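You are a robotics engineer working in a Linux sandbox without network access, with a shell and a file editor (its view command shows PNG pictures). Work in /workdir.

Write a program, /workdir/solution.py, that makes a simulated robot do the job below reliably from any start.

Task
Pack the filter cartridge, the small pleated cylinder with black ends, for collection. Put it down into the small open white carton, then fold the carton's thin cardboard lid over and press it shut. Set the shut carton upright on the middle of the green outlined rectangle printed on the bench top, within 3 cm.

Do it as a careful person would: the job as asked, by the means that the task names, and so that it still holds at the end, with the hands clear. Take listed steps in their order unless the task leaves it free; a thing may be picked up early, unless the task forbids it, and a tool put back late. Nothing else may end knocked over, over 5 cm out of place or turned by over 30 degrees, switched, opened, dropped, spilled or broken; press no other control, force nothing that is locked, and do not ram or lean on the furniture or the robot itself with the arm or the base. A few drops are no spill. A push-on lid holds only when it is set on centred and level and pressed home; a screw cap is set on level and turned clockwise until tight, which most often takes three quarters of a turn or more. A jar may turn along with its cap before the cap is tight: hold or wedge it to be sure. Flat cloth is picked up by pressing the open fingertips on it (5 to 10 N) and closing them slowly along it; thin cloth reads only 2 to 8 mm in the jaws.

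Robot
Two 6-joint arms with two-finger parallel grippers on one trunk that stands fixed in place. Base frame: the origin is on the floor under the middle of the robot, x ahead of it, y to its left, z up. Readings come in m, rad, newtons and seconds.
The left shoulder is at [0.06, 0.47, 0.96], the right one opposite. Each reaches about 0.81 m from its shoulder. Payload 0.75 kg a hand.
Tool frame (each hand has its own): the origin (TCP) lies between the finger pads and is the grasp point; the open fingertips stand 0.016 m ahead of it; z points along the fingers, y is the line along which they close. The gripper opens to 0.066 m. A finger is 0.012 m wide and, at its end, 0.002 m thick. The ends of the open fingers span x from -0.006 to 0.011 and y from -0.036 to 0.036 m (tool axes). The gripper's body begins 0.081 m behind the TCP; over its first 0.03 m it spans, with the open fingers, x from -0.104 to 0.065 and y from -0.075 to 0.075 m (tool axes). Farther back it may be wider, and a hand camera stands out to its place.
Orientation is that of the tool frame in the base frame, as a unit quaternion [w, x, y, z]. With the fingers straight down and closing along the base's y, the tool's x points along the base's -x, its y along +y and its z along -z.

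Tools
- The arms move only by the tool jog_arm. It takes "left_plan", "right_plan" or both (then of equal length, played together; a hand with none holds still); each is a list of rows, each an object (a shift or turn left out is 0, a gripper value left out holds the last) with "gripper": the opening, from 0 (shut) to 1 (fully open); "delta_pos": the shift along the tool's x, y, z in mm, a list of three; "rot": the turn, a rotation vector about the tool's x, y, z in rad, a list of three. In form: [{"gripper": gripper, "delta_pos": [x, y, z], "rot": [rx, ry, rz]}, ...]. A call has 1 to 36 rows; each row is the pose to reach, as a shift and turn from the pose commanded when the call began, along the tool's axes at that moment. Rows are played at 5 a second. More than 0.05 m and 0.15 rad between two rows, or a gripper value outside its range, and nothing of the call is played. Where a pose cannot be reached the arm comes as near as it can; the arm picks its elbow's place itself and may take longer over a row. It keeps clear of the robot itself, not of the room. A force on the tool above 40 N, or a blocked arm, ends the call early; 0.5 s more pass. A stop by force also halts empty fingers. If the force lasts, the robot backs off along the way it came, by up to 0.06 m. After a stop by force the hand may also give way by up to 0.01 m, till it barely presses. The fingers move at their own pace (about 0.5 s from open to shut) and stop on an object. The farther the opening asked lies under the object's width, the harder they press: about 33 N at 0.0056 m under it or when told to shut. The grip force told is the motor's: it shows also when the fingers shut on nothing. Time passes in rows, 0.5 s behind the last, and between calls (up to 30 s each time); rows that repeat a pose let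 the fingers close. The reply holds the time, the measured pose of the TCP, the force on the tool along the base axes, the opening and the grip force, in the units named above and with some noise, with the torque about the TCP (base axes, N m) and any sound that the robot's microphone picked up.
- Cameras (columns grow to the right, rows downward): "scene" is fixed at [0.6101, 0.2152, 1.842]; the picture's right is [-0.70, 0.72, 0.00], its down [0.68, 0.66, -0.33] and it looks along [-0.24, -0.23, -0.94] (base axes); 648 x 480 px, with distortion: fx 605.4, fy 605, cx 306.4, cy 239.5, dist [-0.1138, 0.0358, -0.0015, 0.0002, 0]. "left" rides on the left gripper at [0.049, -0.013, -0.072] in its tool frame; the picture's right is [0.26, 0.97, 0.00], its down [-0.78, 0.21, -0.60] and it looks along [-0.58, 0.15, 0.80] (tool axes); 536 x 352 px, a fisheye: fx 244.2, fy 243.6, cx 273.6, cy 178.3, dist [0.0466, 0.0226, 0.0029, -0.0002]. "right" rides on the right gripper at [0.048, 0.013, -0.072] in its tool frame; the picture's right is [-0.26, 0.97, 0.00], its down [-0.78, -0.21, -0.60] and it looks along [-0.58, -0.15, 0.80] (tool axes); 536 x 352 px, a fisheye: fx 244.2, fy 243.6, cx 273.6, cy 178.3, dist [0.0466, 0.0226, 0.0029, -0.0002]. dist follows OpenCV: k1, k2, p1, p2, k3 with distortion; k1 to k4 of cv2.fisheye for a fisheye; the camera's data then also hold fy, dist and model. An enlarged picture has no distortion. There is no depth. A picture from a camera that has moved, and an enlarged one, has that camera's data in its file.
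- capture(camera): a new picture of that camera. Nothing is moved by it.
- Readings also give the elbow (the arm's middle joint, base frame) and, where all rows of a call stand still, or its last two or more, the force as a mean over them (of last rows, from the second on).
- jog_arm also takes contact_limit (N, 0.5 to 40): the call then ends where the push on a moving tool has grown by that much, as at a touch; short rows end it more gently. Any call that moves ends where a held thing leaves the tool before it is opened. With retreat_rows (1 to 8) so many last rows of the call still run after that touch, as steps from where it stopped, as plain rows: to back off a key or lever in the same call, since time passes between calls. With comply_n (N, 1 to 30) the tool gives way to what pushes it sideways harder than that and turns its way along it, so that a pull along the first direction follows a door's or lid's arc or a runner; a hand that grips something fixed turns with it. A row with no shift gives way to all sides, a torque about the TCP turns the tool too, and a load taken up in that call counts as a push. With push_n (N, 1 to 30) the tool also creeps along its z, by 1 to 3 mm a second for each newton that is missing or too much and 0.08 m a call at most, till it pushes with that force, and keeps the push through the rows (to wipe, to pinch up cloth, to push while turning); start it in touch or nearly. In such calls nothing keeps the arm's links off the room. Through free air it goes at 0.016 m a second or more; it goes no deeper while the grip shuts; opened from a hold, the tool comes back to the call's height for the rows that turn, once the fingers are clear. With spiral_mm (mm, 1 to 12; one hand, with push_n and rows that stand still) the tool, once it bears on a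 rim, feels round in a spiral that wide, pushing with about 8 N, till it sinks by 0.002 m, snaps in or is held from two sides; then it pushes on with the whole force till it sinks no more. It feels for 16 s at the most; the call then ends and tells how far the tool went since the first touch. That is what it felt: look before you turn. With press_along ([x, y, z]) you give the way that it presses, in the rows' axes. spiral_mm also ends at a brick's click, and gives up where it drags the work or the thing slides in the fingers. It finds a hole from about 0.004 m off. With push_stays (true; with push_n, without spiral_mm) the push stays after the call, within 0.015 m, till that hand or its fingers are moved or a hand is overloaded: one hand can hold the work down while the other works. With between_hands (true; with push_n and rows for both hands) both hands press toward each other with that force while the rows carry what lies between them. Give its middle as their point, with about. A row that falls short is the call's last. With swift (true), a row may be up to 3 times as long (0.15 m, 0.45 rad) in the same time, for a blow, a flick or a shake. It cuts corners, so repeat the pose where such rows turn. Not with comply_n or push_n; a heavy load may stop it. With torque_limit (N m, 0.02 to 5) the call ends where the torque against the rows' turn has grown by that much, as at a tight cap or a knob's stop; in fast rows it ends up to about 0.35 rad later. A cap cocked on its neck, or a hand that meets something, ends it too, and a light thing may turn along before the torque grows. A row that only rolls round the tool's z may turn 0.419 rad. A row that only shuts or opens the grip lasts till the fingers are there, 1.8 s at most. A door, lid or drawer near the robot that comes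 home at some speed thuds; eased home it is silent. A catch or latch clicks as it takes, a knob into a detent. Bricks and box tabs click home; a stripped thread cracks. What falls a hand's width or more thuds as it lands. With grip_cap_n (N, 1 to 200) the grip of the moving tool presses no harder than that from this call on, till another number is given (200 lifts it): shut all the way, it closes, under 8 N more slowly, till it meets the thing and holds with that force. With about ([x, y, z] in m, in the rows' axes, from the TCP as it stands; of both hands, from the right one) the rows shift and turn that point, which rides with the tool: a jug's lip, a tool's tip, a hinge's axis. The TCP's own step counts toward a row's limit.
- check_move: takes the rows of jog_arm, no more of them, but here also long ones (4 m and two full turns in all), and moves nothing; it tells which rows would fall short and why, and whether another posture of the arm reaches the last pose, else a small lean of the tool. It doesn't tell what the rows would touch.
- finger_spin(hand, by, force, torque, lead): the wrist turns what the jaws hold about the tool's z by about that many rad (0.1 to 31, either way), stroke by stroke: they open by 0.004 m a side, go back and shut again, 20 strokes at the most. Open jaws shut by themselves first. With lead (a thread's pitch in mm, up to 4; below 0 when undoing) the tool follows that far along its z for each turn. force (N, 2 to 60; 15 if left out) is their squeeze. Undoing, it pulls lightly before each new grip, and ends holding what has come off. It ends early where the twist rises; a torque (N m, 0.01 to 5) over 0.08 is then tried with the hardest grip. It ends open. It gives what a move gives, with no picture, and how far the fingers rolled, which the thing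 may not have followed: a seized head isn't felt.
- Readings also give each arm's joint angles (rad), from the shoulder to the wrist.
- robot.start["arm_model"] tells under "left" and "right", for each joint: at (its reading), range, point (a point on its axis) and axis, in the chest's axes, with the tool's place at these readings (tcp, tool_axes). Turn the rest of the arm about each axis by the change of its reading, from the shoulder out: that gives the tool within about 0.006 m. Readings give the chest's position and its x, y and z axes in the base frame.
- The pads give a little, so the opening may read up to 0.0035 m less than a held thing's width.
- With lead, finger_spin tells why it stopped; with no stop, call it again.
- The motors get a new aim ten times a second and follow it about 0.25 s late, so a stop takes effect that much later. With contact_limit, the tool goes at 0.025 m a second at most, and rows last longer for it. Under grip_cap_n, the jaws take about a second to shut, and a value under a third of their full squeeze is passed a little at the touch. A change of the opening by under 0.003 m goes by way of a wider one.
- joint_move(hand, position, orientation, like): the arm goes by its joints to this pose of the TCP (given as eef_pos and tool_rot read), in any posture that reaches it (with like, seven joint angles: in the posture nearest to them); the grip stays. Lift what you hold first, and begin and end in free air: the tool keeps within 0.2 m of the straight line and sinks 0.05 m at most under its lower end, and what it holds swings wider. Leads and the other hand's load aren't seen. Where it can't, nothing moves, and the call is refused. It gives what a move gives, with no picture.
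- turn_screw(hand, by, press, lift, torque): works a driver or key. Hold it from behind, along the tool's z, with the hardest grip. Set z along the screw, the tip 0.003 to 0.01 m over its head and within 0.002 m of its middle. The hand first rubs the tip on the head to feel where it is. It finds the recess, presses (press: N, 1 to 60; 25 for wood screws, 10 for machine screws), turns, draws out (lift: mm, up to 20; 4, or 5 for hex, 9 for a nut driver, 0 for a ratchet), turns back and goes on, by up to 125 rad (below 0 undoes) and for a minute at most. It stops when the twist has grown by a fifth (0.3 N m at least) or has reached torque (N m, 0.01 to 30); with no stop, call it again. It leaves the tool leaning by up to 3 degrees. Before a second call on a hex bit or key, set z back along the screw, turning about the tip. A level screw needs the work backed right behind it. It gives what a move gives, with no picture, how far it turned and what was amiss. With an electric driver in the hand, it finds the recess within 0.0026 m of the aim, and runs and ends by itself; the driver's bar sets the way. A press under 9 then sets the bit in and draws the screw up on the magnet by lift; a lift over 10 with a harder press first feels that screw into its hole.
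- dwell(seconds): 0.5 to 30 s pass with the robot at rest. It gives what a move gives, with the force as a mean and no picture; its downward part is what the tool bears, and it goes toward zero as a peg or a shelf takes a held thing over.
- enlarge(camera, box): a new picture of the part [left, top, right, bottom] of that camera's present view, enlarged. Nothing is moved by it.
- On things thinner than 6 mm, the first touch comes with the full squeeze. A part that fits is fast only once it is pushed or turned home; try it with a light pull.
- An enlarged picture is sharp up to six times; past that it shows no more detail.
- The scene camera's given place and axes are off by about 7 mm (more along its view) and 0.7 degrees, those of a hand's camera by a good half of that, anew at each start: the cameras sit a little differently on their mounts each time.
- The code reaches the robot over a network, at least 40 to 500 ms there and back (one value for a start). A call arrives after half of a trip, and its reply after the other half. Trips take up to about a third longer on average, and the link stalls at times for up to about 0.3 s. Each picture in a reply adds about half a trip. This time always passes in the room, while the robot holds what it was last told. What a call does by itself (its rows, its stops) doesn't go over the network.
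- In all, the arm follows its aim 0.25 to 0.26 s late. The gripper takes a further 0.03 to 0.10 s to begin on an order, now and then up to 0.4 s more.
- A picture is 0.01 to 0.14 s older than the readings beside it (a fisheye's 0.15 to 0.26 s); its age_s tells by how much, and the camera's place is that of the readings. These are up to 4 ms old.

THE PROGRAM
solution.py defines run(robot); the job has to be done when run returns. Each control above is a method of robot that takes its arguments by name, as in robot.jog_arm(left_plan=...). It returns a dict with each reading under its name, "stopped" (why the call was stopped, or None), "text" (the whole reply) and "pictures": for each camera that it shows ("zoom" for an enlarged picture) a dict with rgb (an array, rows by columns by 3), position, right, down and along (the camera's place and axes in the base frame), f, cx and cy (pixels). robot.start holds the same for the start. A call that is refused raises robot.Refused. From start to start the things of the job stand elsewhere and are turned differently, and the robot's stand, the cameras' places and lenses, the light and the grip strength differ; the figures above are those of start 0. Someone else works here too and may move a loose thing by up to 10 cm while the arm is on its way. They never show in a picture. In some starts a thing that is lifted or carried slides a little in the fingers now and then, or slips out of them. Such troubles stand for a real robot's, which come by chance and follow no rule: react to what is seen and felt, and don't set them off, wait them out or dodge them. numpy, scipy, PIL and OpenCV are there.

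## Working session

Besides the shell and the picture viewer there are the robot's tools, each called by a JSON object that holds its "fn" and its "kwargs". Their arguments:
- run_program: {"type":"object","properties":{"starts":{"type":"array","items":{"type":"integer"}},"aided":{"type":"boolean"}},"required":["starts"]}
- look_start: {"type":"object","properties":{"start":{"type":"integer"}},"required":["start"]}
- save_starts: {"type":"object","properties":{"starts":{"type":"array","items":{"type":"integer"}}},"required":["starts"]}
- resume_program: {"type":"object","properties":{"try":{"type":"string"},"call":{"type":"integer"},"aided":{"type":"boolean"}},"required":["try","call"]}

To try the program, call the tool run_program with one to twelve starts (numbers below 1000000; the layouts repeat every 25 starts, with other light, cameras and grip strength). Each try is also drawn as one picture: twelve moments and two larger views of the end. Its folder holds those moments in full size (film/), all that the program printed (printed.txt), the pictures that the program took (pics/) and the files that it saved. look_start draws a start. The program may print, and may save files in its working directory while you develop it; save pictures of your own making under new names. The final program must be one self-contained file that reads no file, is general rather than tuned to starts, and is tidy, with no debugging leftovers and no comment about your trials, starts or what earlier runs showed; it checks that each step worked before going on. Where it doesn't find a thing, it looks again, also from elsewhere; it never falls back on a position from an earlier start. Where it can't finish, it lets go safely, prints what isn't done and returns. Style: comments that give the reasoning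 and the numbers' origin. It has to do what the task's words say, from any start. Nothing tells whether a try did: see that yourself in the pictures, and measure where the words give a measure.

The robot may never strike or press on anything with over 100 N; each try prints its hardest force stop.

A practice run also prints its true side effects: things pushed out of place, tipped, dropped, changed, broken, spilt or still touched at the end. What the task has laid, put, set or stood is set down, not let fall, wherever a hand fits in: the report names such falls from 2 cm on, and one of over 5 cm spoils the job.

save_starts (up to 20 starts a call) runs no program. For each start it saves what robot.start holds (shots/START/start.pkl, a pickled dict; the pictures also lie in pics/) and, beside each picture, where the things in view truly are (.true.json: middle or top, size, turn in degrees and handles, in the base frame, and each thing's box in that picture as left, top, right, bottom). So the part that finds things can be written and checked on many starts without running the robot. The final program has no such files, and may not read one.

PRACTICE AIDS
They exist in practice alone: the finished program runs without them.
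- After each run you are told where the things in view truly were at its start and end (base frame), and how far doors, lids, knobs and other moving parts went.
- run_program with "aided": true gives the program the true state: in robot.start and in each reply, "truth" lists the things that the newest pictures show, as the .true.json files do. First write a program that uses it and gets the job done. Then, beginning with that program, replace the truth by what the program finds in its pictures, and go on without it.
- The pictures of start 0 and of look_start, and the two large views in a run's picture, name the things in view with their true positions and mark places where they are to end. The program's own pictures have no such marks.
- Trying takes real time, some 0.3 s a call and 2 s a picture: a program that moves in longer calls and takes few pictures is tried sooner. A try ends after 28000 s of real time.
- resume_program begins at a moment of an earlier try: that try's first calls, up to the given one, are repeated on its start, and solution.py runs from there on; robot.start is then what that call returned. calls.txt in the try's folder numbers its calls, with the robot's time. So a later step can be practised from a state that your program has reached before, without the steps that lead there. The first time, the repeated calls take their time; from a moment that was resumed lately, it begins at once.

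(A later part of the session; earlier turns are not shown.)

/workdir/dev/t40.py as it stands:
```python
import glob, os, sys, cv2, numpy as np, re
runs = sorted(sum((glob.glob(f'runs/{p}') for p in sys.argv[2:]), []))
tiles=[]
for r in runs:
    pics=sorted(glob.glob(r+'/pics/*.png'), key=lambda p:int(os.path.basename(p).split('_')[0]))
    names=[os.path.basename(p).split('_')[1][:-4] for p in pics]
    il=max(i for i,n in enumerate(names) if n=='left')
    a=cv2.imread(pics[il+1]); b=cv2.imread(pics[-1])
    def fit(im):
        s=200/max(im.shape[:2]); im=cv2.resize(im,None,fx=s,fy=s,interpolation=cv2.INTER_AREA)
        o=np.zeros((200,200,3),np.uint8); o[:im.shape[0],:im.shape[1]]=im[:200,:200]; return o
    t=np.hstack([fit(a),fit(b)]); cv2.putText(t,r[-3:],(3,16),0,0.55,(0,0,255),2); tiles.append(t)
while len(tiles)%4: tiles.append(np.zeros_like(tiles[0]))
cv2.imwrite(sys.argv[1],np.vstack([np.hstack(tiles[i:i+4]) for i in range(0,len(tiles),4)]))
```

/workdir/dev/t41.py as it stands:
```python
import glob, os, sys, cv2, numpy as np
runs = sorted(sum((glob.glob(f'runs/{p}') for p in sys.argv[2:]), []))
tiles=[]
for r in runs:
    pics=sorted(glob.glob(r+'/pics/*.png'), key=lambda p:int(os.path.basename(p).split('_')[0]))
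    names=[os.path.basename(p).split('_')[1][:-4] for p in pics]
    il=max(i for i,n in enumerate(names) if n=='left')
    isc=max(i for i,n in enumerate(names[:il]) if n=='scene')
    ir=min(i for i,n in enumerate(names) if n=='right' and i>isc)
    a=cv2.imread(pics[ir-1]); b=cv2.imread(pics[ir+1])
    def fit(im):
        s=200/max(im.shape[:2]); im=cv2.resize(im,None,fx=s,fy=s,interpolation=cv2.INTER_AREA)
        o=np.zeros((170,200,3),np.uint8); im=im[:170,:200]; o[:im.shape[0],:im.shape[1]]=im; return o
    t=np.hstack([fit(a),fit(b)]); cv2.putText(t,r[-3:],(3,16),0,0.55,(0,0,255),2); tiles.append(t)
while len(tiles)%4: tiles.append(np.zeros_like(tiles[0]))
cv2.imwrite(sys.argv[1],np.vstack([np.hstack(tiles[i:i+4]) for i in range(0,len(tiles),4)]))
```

{"fn": "run_program", "kwargs": {"starts": [610024]}}

```text
start 610024: the program ran to its end; ended at 213 s after 119 calls; force stops 0; side effects: none; picture: runs/038_start610024/film.png
truly, at the start (base frame, m): filter cartridge middle [0.341, 0.195, 0.955], turned -159.0 degrees; small white carton top [0.351, -0.015, 0.934], turned -175.0 degrees; small white carton lid middle [0.355, -0.065, 1.016], turned to 130.0 degrees (shut 0.0, open 150.0); small white carton middle [0.351, -0.015, 0.96], turned -175.0 degrees; green pick-up mark top [0.415, -0.115, 0.93], turned -90.0 degrees; pass tray middle [0.597, 0.14, 0.955], turned -90.0 degrees; reject tray middle [0.597, -0.1, 0.955], turned -90.0 degrees; undersized dummy cheese middle [0.597, -0.06, 0.947], turned -90.0 degrees; round dummy cheese middle [0.607, 0.185, 0.954], turned -90.0 degrees; top right drawer middle [0.479, 0.055, 0.798], slid to 0.0 (shut 0.0, open 0.38); ash grey dummy cheese middle [0.567, 0.315, 0.947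], turned -90.0 degrees
truly, at the end (base frame, m): small white carton top [0.415, -0.117, 0.934], turned 90.0 degrees; small white carton lid middle [0.417, -0.117, 0.992], turned to -0.0 degrees (shut 0.0, open 150.0); small white carton middle [0.415, -0.117, 0.96], turned 90.0 degrees; green pick-up mark top [0.415, -0.115, 0.93], turned -90.0 degrees; round dummy cheese middle [0.582, 0.59, 0.963], turned -90.0 degrees; ash grey dummy cheese middle [0.567, 0.315, 0.947], turned -90.0 degrees; wire rack middle [0.632, 0.52, 0.936], turned -89.0 degrees; tall white dummy cheese middle [0.557, 0.74, 0.959], turned -90.0 degrees; round dummy cheese middle [0.682, 0.585, 0.962], turned -60.0 degrees
truly, parts that move: small white carton lid turns from 0 (shut) to 150 (open) degrees: 130 at the start, -0 to 130.4 on the way, -0 at the end; top right drawer slides from 0 (shut) to 380 (open) mm: 0 at the start, 0 to 0 on the way, 0 at the end; second right drawer slides from 0 (shut) to 380 (open) mm: 0 at the start, 0 to 0 on the way, 0 at the end
Moving the carton with the left hand.
Putting the cartridge in with the left hand.
Folding the lid over.
Setting the carton on the rectangle.
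Done: the shut carton stands 3 mm from the rectangle's middle.
```

```bash
cd /workdir; python -m py_compile solution.py && wc -l solution.py; ls runs | tail -30; python dev/t41.py dev/check_inside.png '036*' '037*' '038*'; python dev/t40.py dev/check_final.png '036*' '037*' '038*'; ls -la dev/check_*.png
```

```text
1810 solution.py
035_start18198
035_start30248
035_start3073
035_start364848
035_start7173
036_start610000
036_start610001
036_start610002
036_start610003
036_start610004
036_start610005
036_start610006
036_start610007
036_start610008
036_start610009
036_start610010
036_start610011
037_start610012
037_start610013
037_start610014
037_start610015
037_start610016
037_start610017
037_start610018
037_start610019
037_start610020
037_start610021
037_start610022
037_start610023
038_start610024
-rw-r--r-- 1 agent agent 2575050 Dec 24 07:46 dev/check_final.png
-rw-r--r-- 1 agent agent 2256467 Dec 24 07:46 dev/check_inside.png
-rw-r--r-- 1 agent agent 2027583 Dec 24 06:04 dev/check_shoves.png
```

View /workdir/dev/check_inside.png

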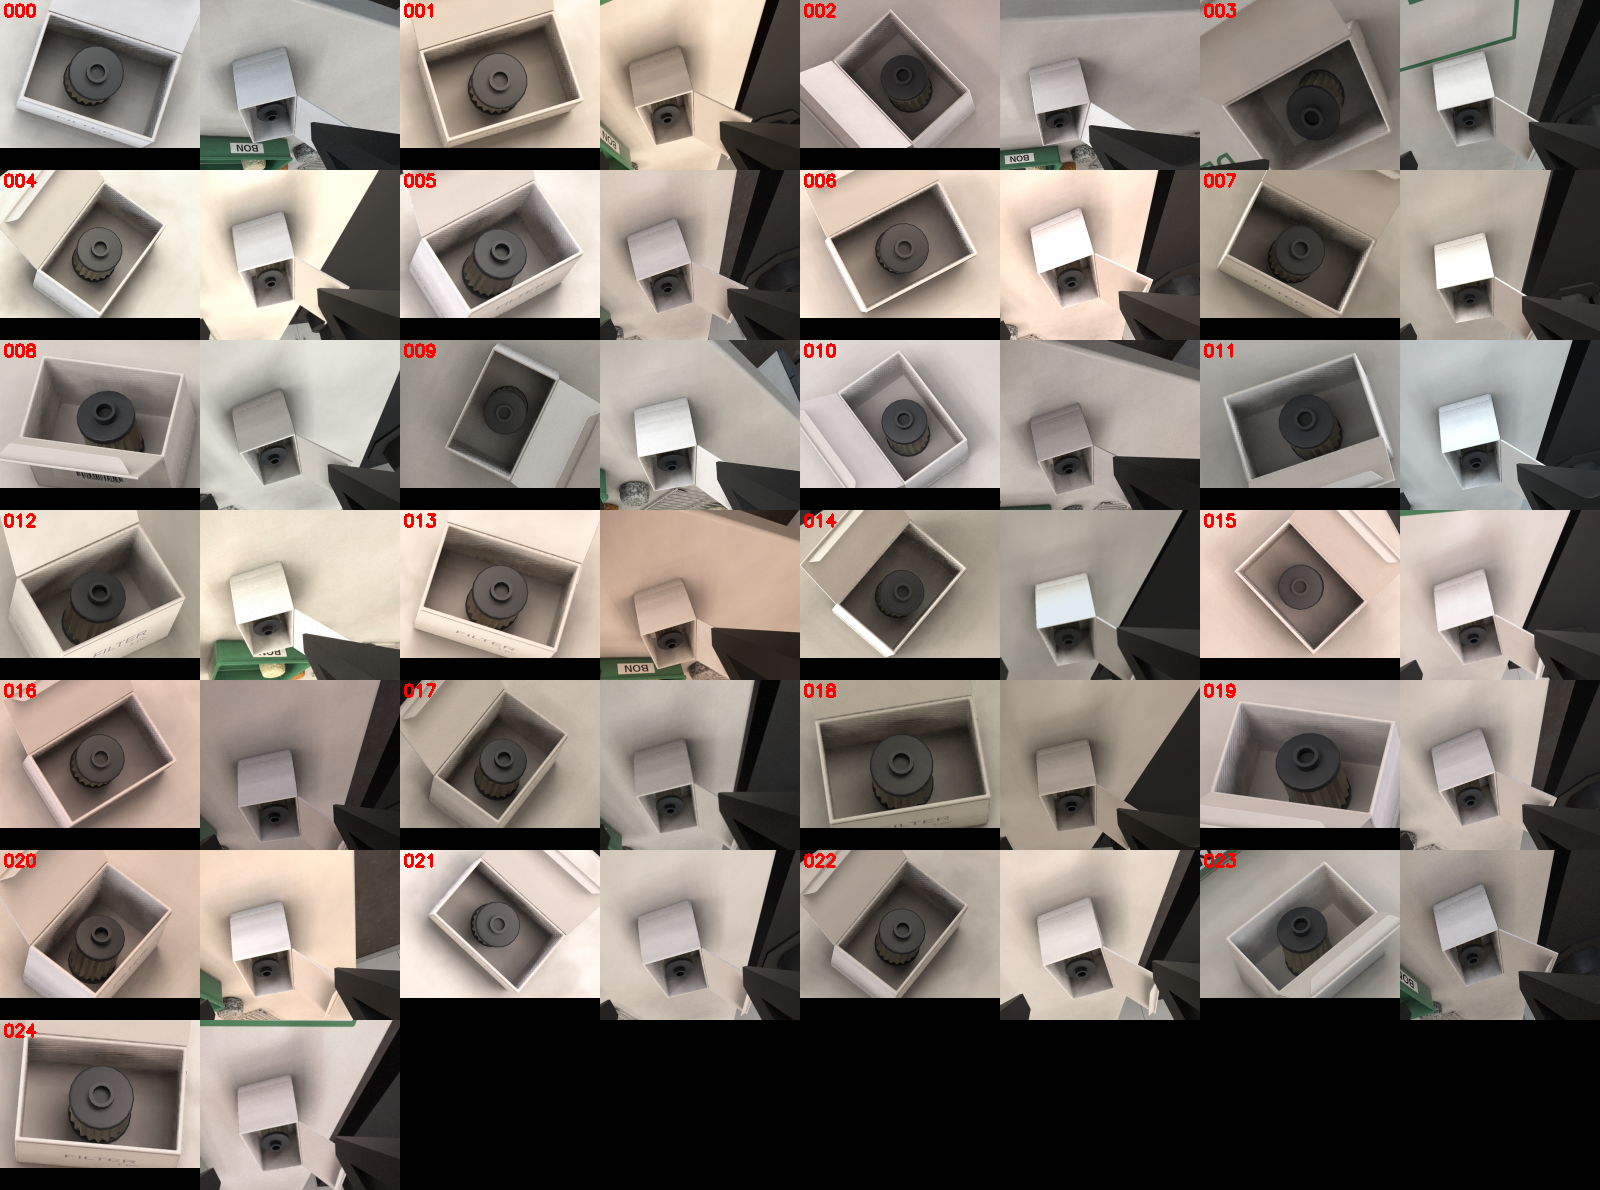

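View /workdir/dev/check_final.png

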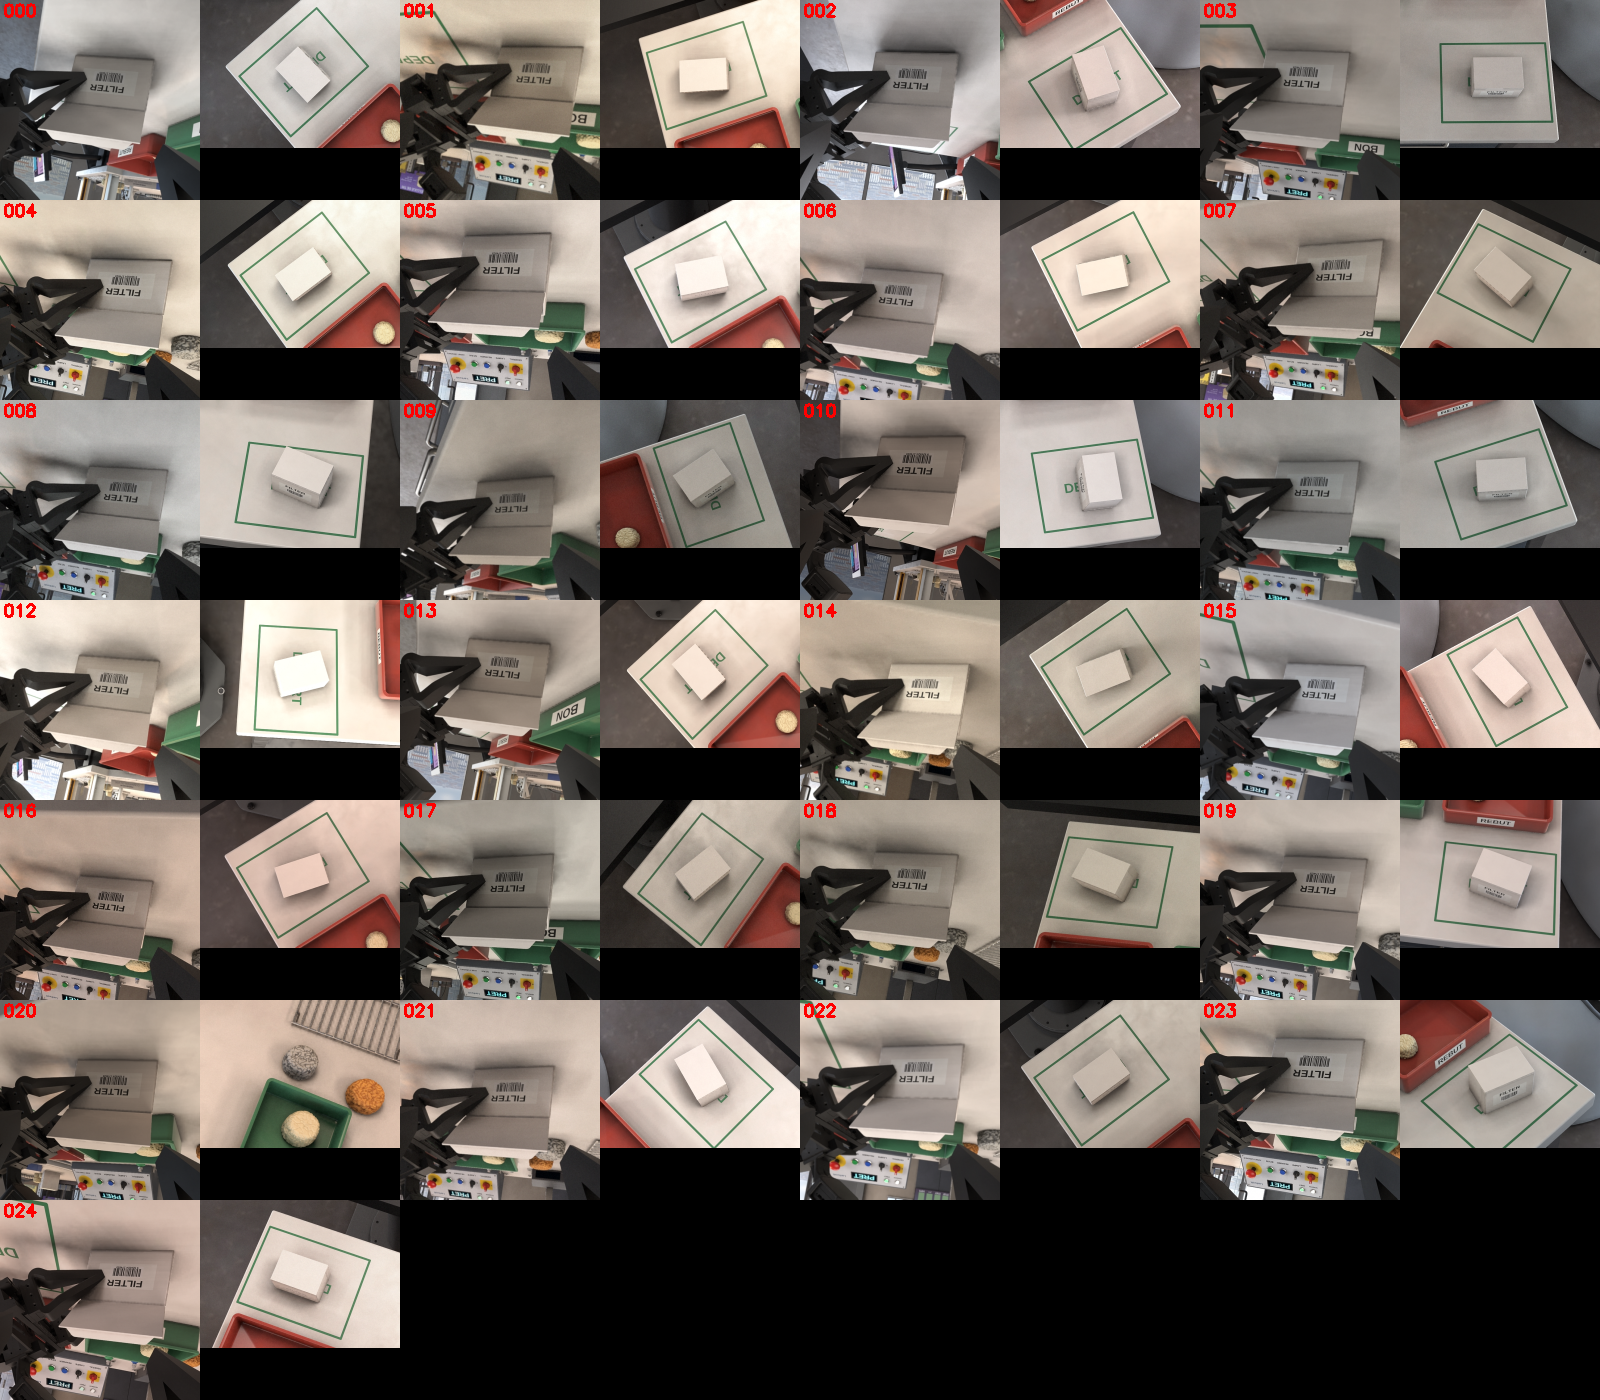

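```bash
cd /workdir; cat dev/t40.py; ls runs/037_start610020 runs/037_start610020/film; ls runs/037_start610020/pics | grep png | tail -12; cat runs/037_start610020/printed.txt | tail -30; tail -15 runs/037_start610020/calls.txt | cut -c1-220
```

```text
import glob, os, sys, cv2, numpy as np, re
runs = sorted(sum((glob.glob(f'runs/{p}') for p in sys.argv[2:]), []))
tiles=[]
for r in runs:
    pics=sorted(glob.glob(r+'/pics/*.png'), key=lambda p:int(os.path.basename(p).split('_')[0]))
    names=[os.path.basename(p).split('_')[1][:-4] for p in pics]
    il=max(i for i,n in enumerate(names) if n=='left')
    a=cv2.imread(pics[il+1]); b=cv2.imread(pics[-1])
    def fit(im):
        s=200/max(im.shape[:2]); im=cv2.resize(im,None,fx=s,fy=s,interpolation=cv2.INTER_AREA)
        o=np.zeros((200,200,3),np.uint8); o[:im.shape[0],:im.shape[1]]=im[:200,:200]; return o
    t=np.hstack([fit(a),fit(b)]); cv2.putText(t,r[-3:],(3,16),0,0.55,(0,0,255),2); tiles.append(t)
while len(tiles)%4: tiles.append(np.zeros_like(tiles[0]))
cv2.imwrite(sys.argv[1],np.vstack([np.hstack(tiles[i:i+4]) for i in range(0,len(tiles),4)]))
runs/037_start610020:
calls.txt
film
film.png
pics
printed.txt
solution.py

runs/037_start610020/film:
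00_0s.png
01_16s.png
02_42s.png
03_64s.png
04_79s.png
05_100s.png
06_122s.png
07_151s.png
08_181s.png
09_212s.png
10_271s.png
11_306s.png
175_left.png
176_zoom.png
184_right.png
185_zoom.png
196_scene.png
197_zoom.png
198_zoom.png
199_zoom.png
200_zoom.png
202_zoom.png
203_zoom.png
204_zoom.png
Moving the carton with the left hand.
Putting the cartridge in with the left hand.
Looking again: the left hand does not find the cartridge where it was.
Putting the cartridge in with the left hand.
Moving the carton with the left hand.
Folding the lid over.
Setting the carton on the rectangle.
Done: the shut carton stands 9 mm from the rectangle's middle.
161 263.0 s jog_arm
162 270.8 s jog_arm
163 272.6 s jog_arm
164 274.1 s jog_arm
165 275.9 s jog_arm
166 277.9 s jog_arm
167 280.5 s joint_move
168 280.8 s capture
169 281.3 s enlarge
170 292.6 s enlarge
171 294.1 s enlarge
172 295.7 s enlarge
173 302.2 s enlarge
174 303.9 s enlarge
175 305.7 s enlarge
```

```bash
cd /workdir; python - <<'E'
import cv2, numpy as np
r='runs/037_start610020/'
ims=[cv2.imread(r+'pics/'+n) for n in ['196_scene.png','197_zoom.png','198_zoom.png','199_zoom.png','200_zoom.png','202_zoom.png','203_zoom.png','204_zoom.png']]
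def fit(im):
    s=400/im.shape[1]; im=cv2.resize(im,None,fx=s,fy=s,interpolation=cv2.INTER_AREA)
    o=np.zeros((310,400,3),np.uint8); h=min(310,im.shape[0]); o[:h]=im[:h,:400]; return o
t=[fit(i) for i in ims]
cv2.imwrite('dev/check_020.png',np.vstack([np.hstack(t[:4]),np.hstack(t[4:])]))
E
cmp solution.py runs/037_start610020/solution.py && echo same; grep -n "Done: the shut" -B45 solution.py | tail -80
```

```text
same
1752-            left.go(shifted(path[-1], -depth * UP), step=0.004)
1753-            left.go(shifted(path[-1], 0.035 * UP), step=0.01)
1754-            flat = self.lid_seen_by(right) == 0
1755-            if flat and left.clicked:
1756-                break
1757-        if not flat:
1758-            raise Retry("the lid is not down")
1759-        self.shut, self.carton = True, Carton(self.carton.pose, 0)
1760-        left.park()
1761-        plan = self.plan(self.carton, [hold], self.on_mark(), 0, None)
1762-        if plan is not None:
1763-            print("Setting the carton on the rectangle.")
1764-            self.expected["carton"] = plan[2]
1765-            self.set_down(right, grip, *plan[1:])
1766-        return True
1767-
1768-    def lid_seen_by(self, arm):
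1769-        """How far the folded lid stands ajar.  The clamping hand's camera faces the carton's end,
1770-        where even a small gap shows."""
1771-        picture = arm.view().close_up(self.carton.points, 0.01)
1772-        body = carton_outline(None)
1773-        guesses = search(picture, body, self.carton.pose, (0.006,) * 3, [0 * UP], count=3, step=0.001)
1774-        leeway = (0.003, rad(2))
1775-        seen = best_fit(picture, body, guesses, *leeway)[1]
1776-        return fit_lid(picture, [seen], range(0, 46, 5), None, leeway).lid
1777-
1778-    # ---- step 4: deliver
1779-    def on_mark(self):
1780-        return np.array([carton_at(self.mark[:2, 3], yaw) for yaw in YAWS])
1781-
1782-    def deliver(self):
1783-        return self.move_carton(self.on_mark(), np.zeros(len(YAWS)), self.carton_places())
1784-
1785-    def still_to_do(self):
1786-        steps = (("the cartridge is not in the carton", self.packed), ("the lid is not shut", self.shut),
1787-                 ("the carton is not on the middle of the rectangle", self.delivered))
1788-        return [words for words, done in steps if not done]
1789-
1790-
1791-def run(robot):
1792-    job, idle = Job(robot), 0       # idle: rounds in a row that found nothing to do
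1793-    for _ in range(ROUNDS):
1794-        try:
1795-            seen = job.survey()
1796-            if seen and job.delivered:
1797:                print(f"Done: the shut carton stands {1000 * job.off_centre():.0f} mm from the rectangle's middle.")
```

View /workdir/dev/check_020.png

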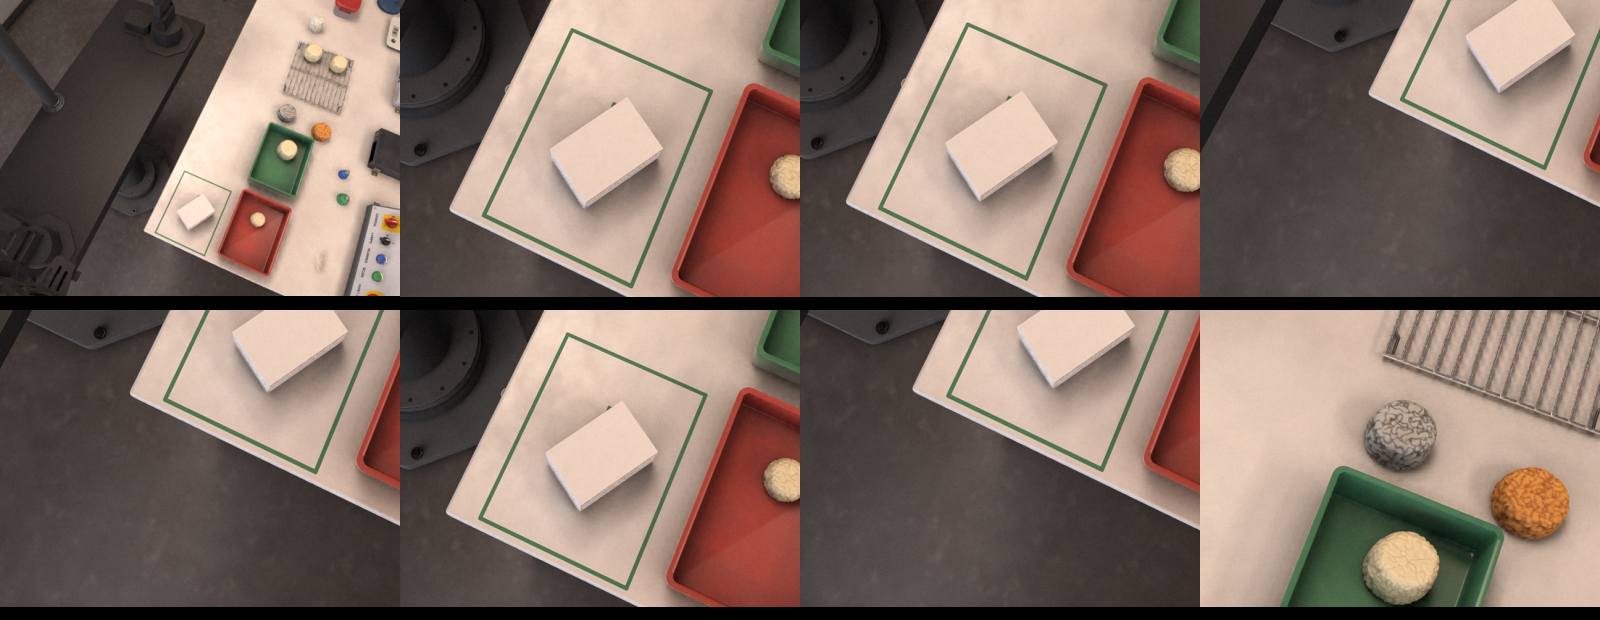

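View /workdir/runs/037_start610020/film.png

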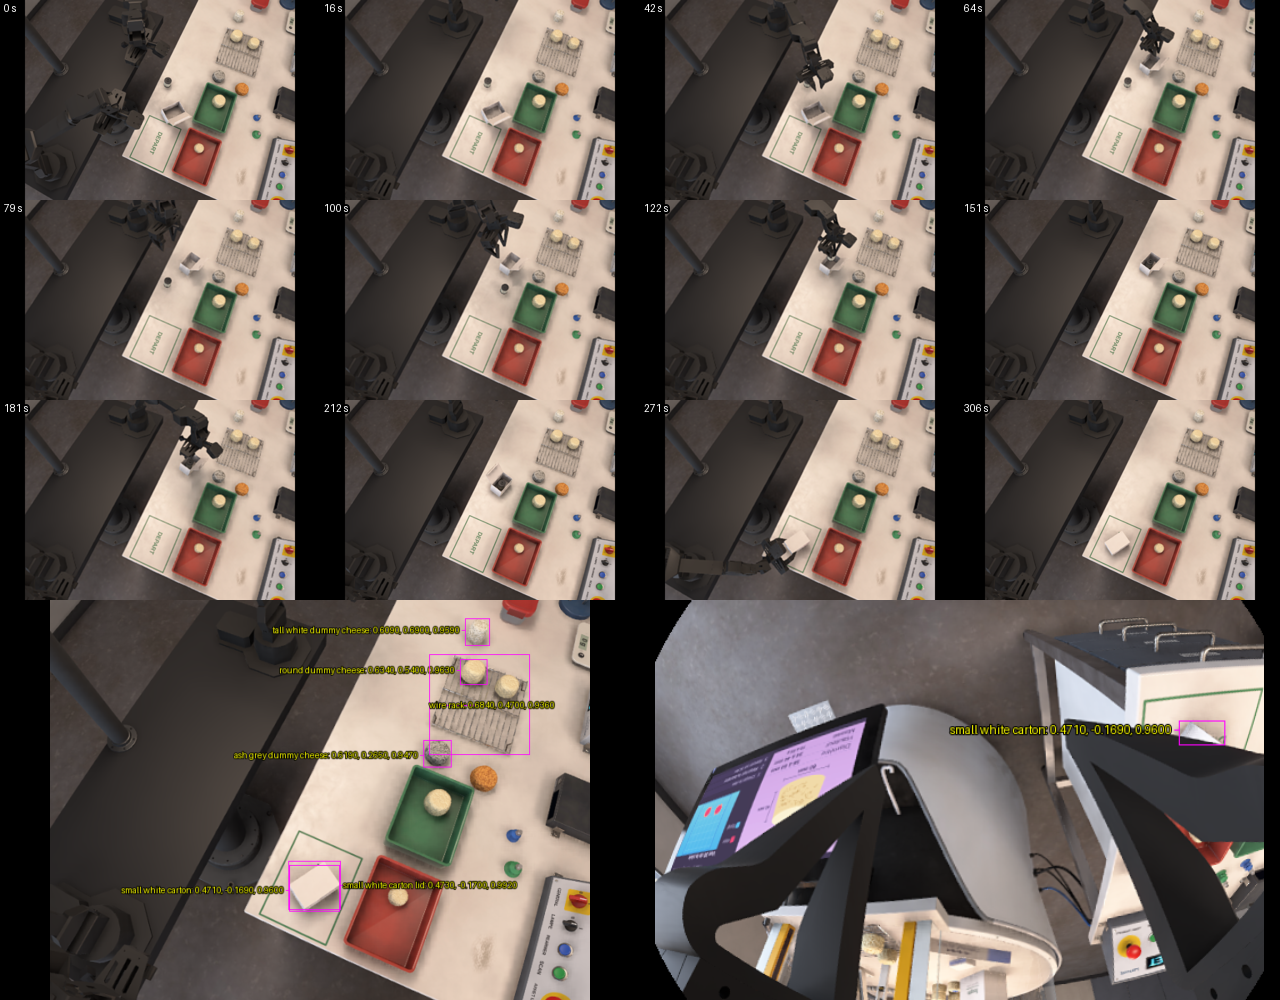

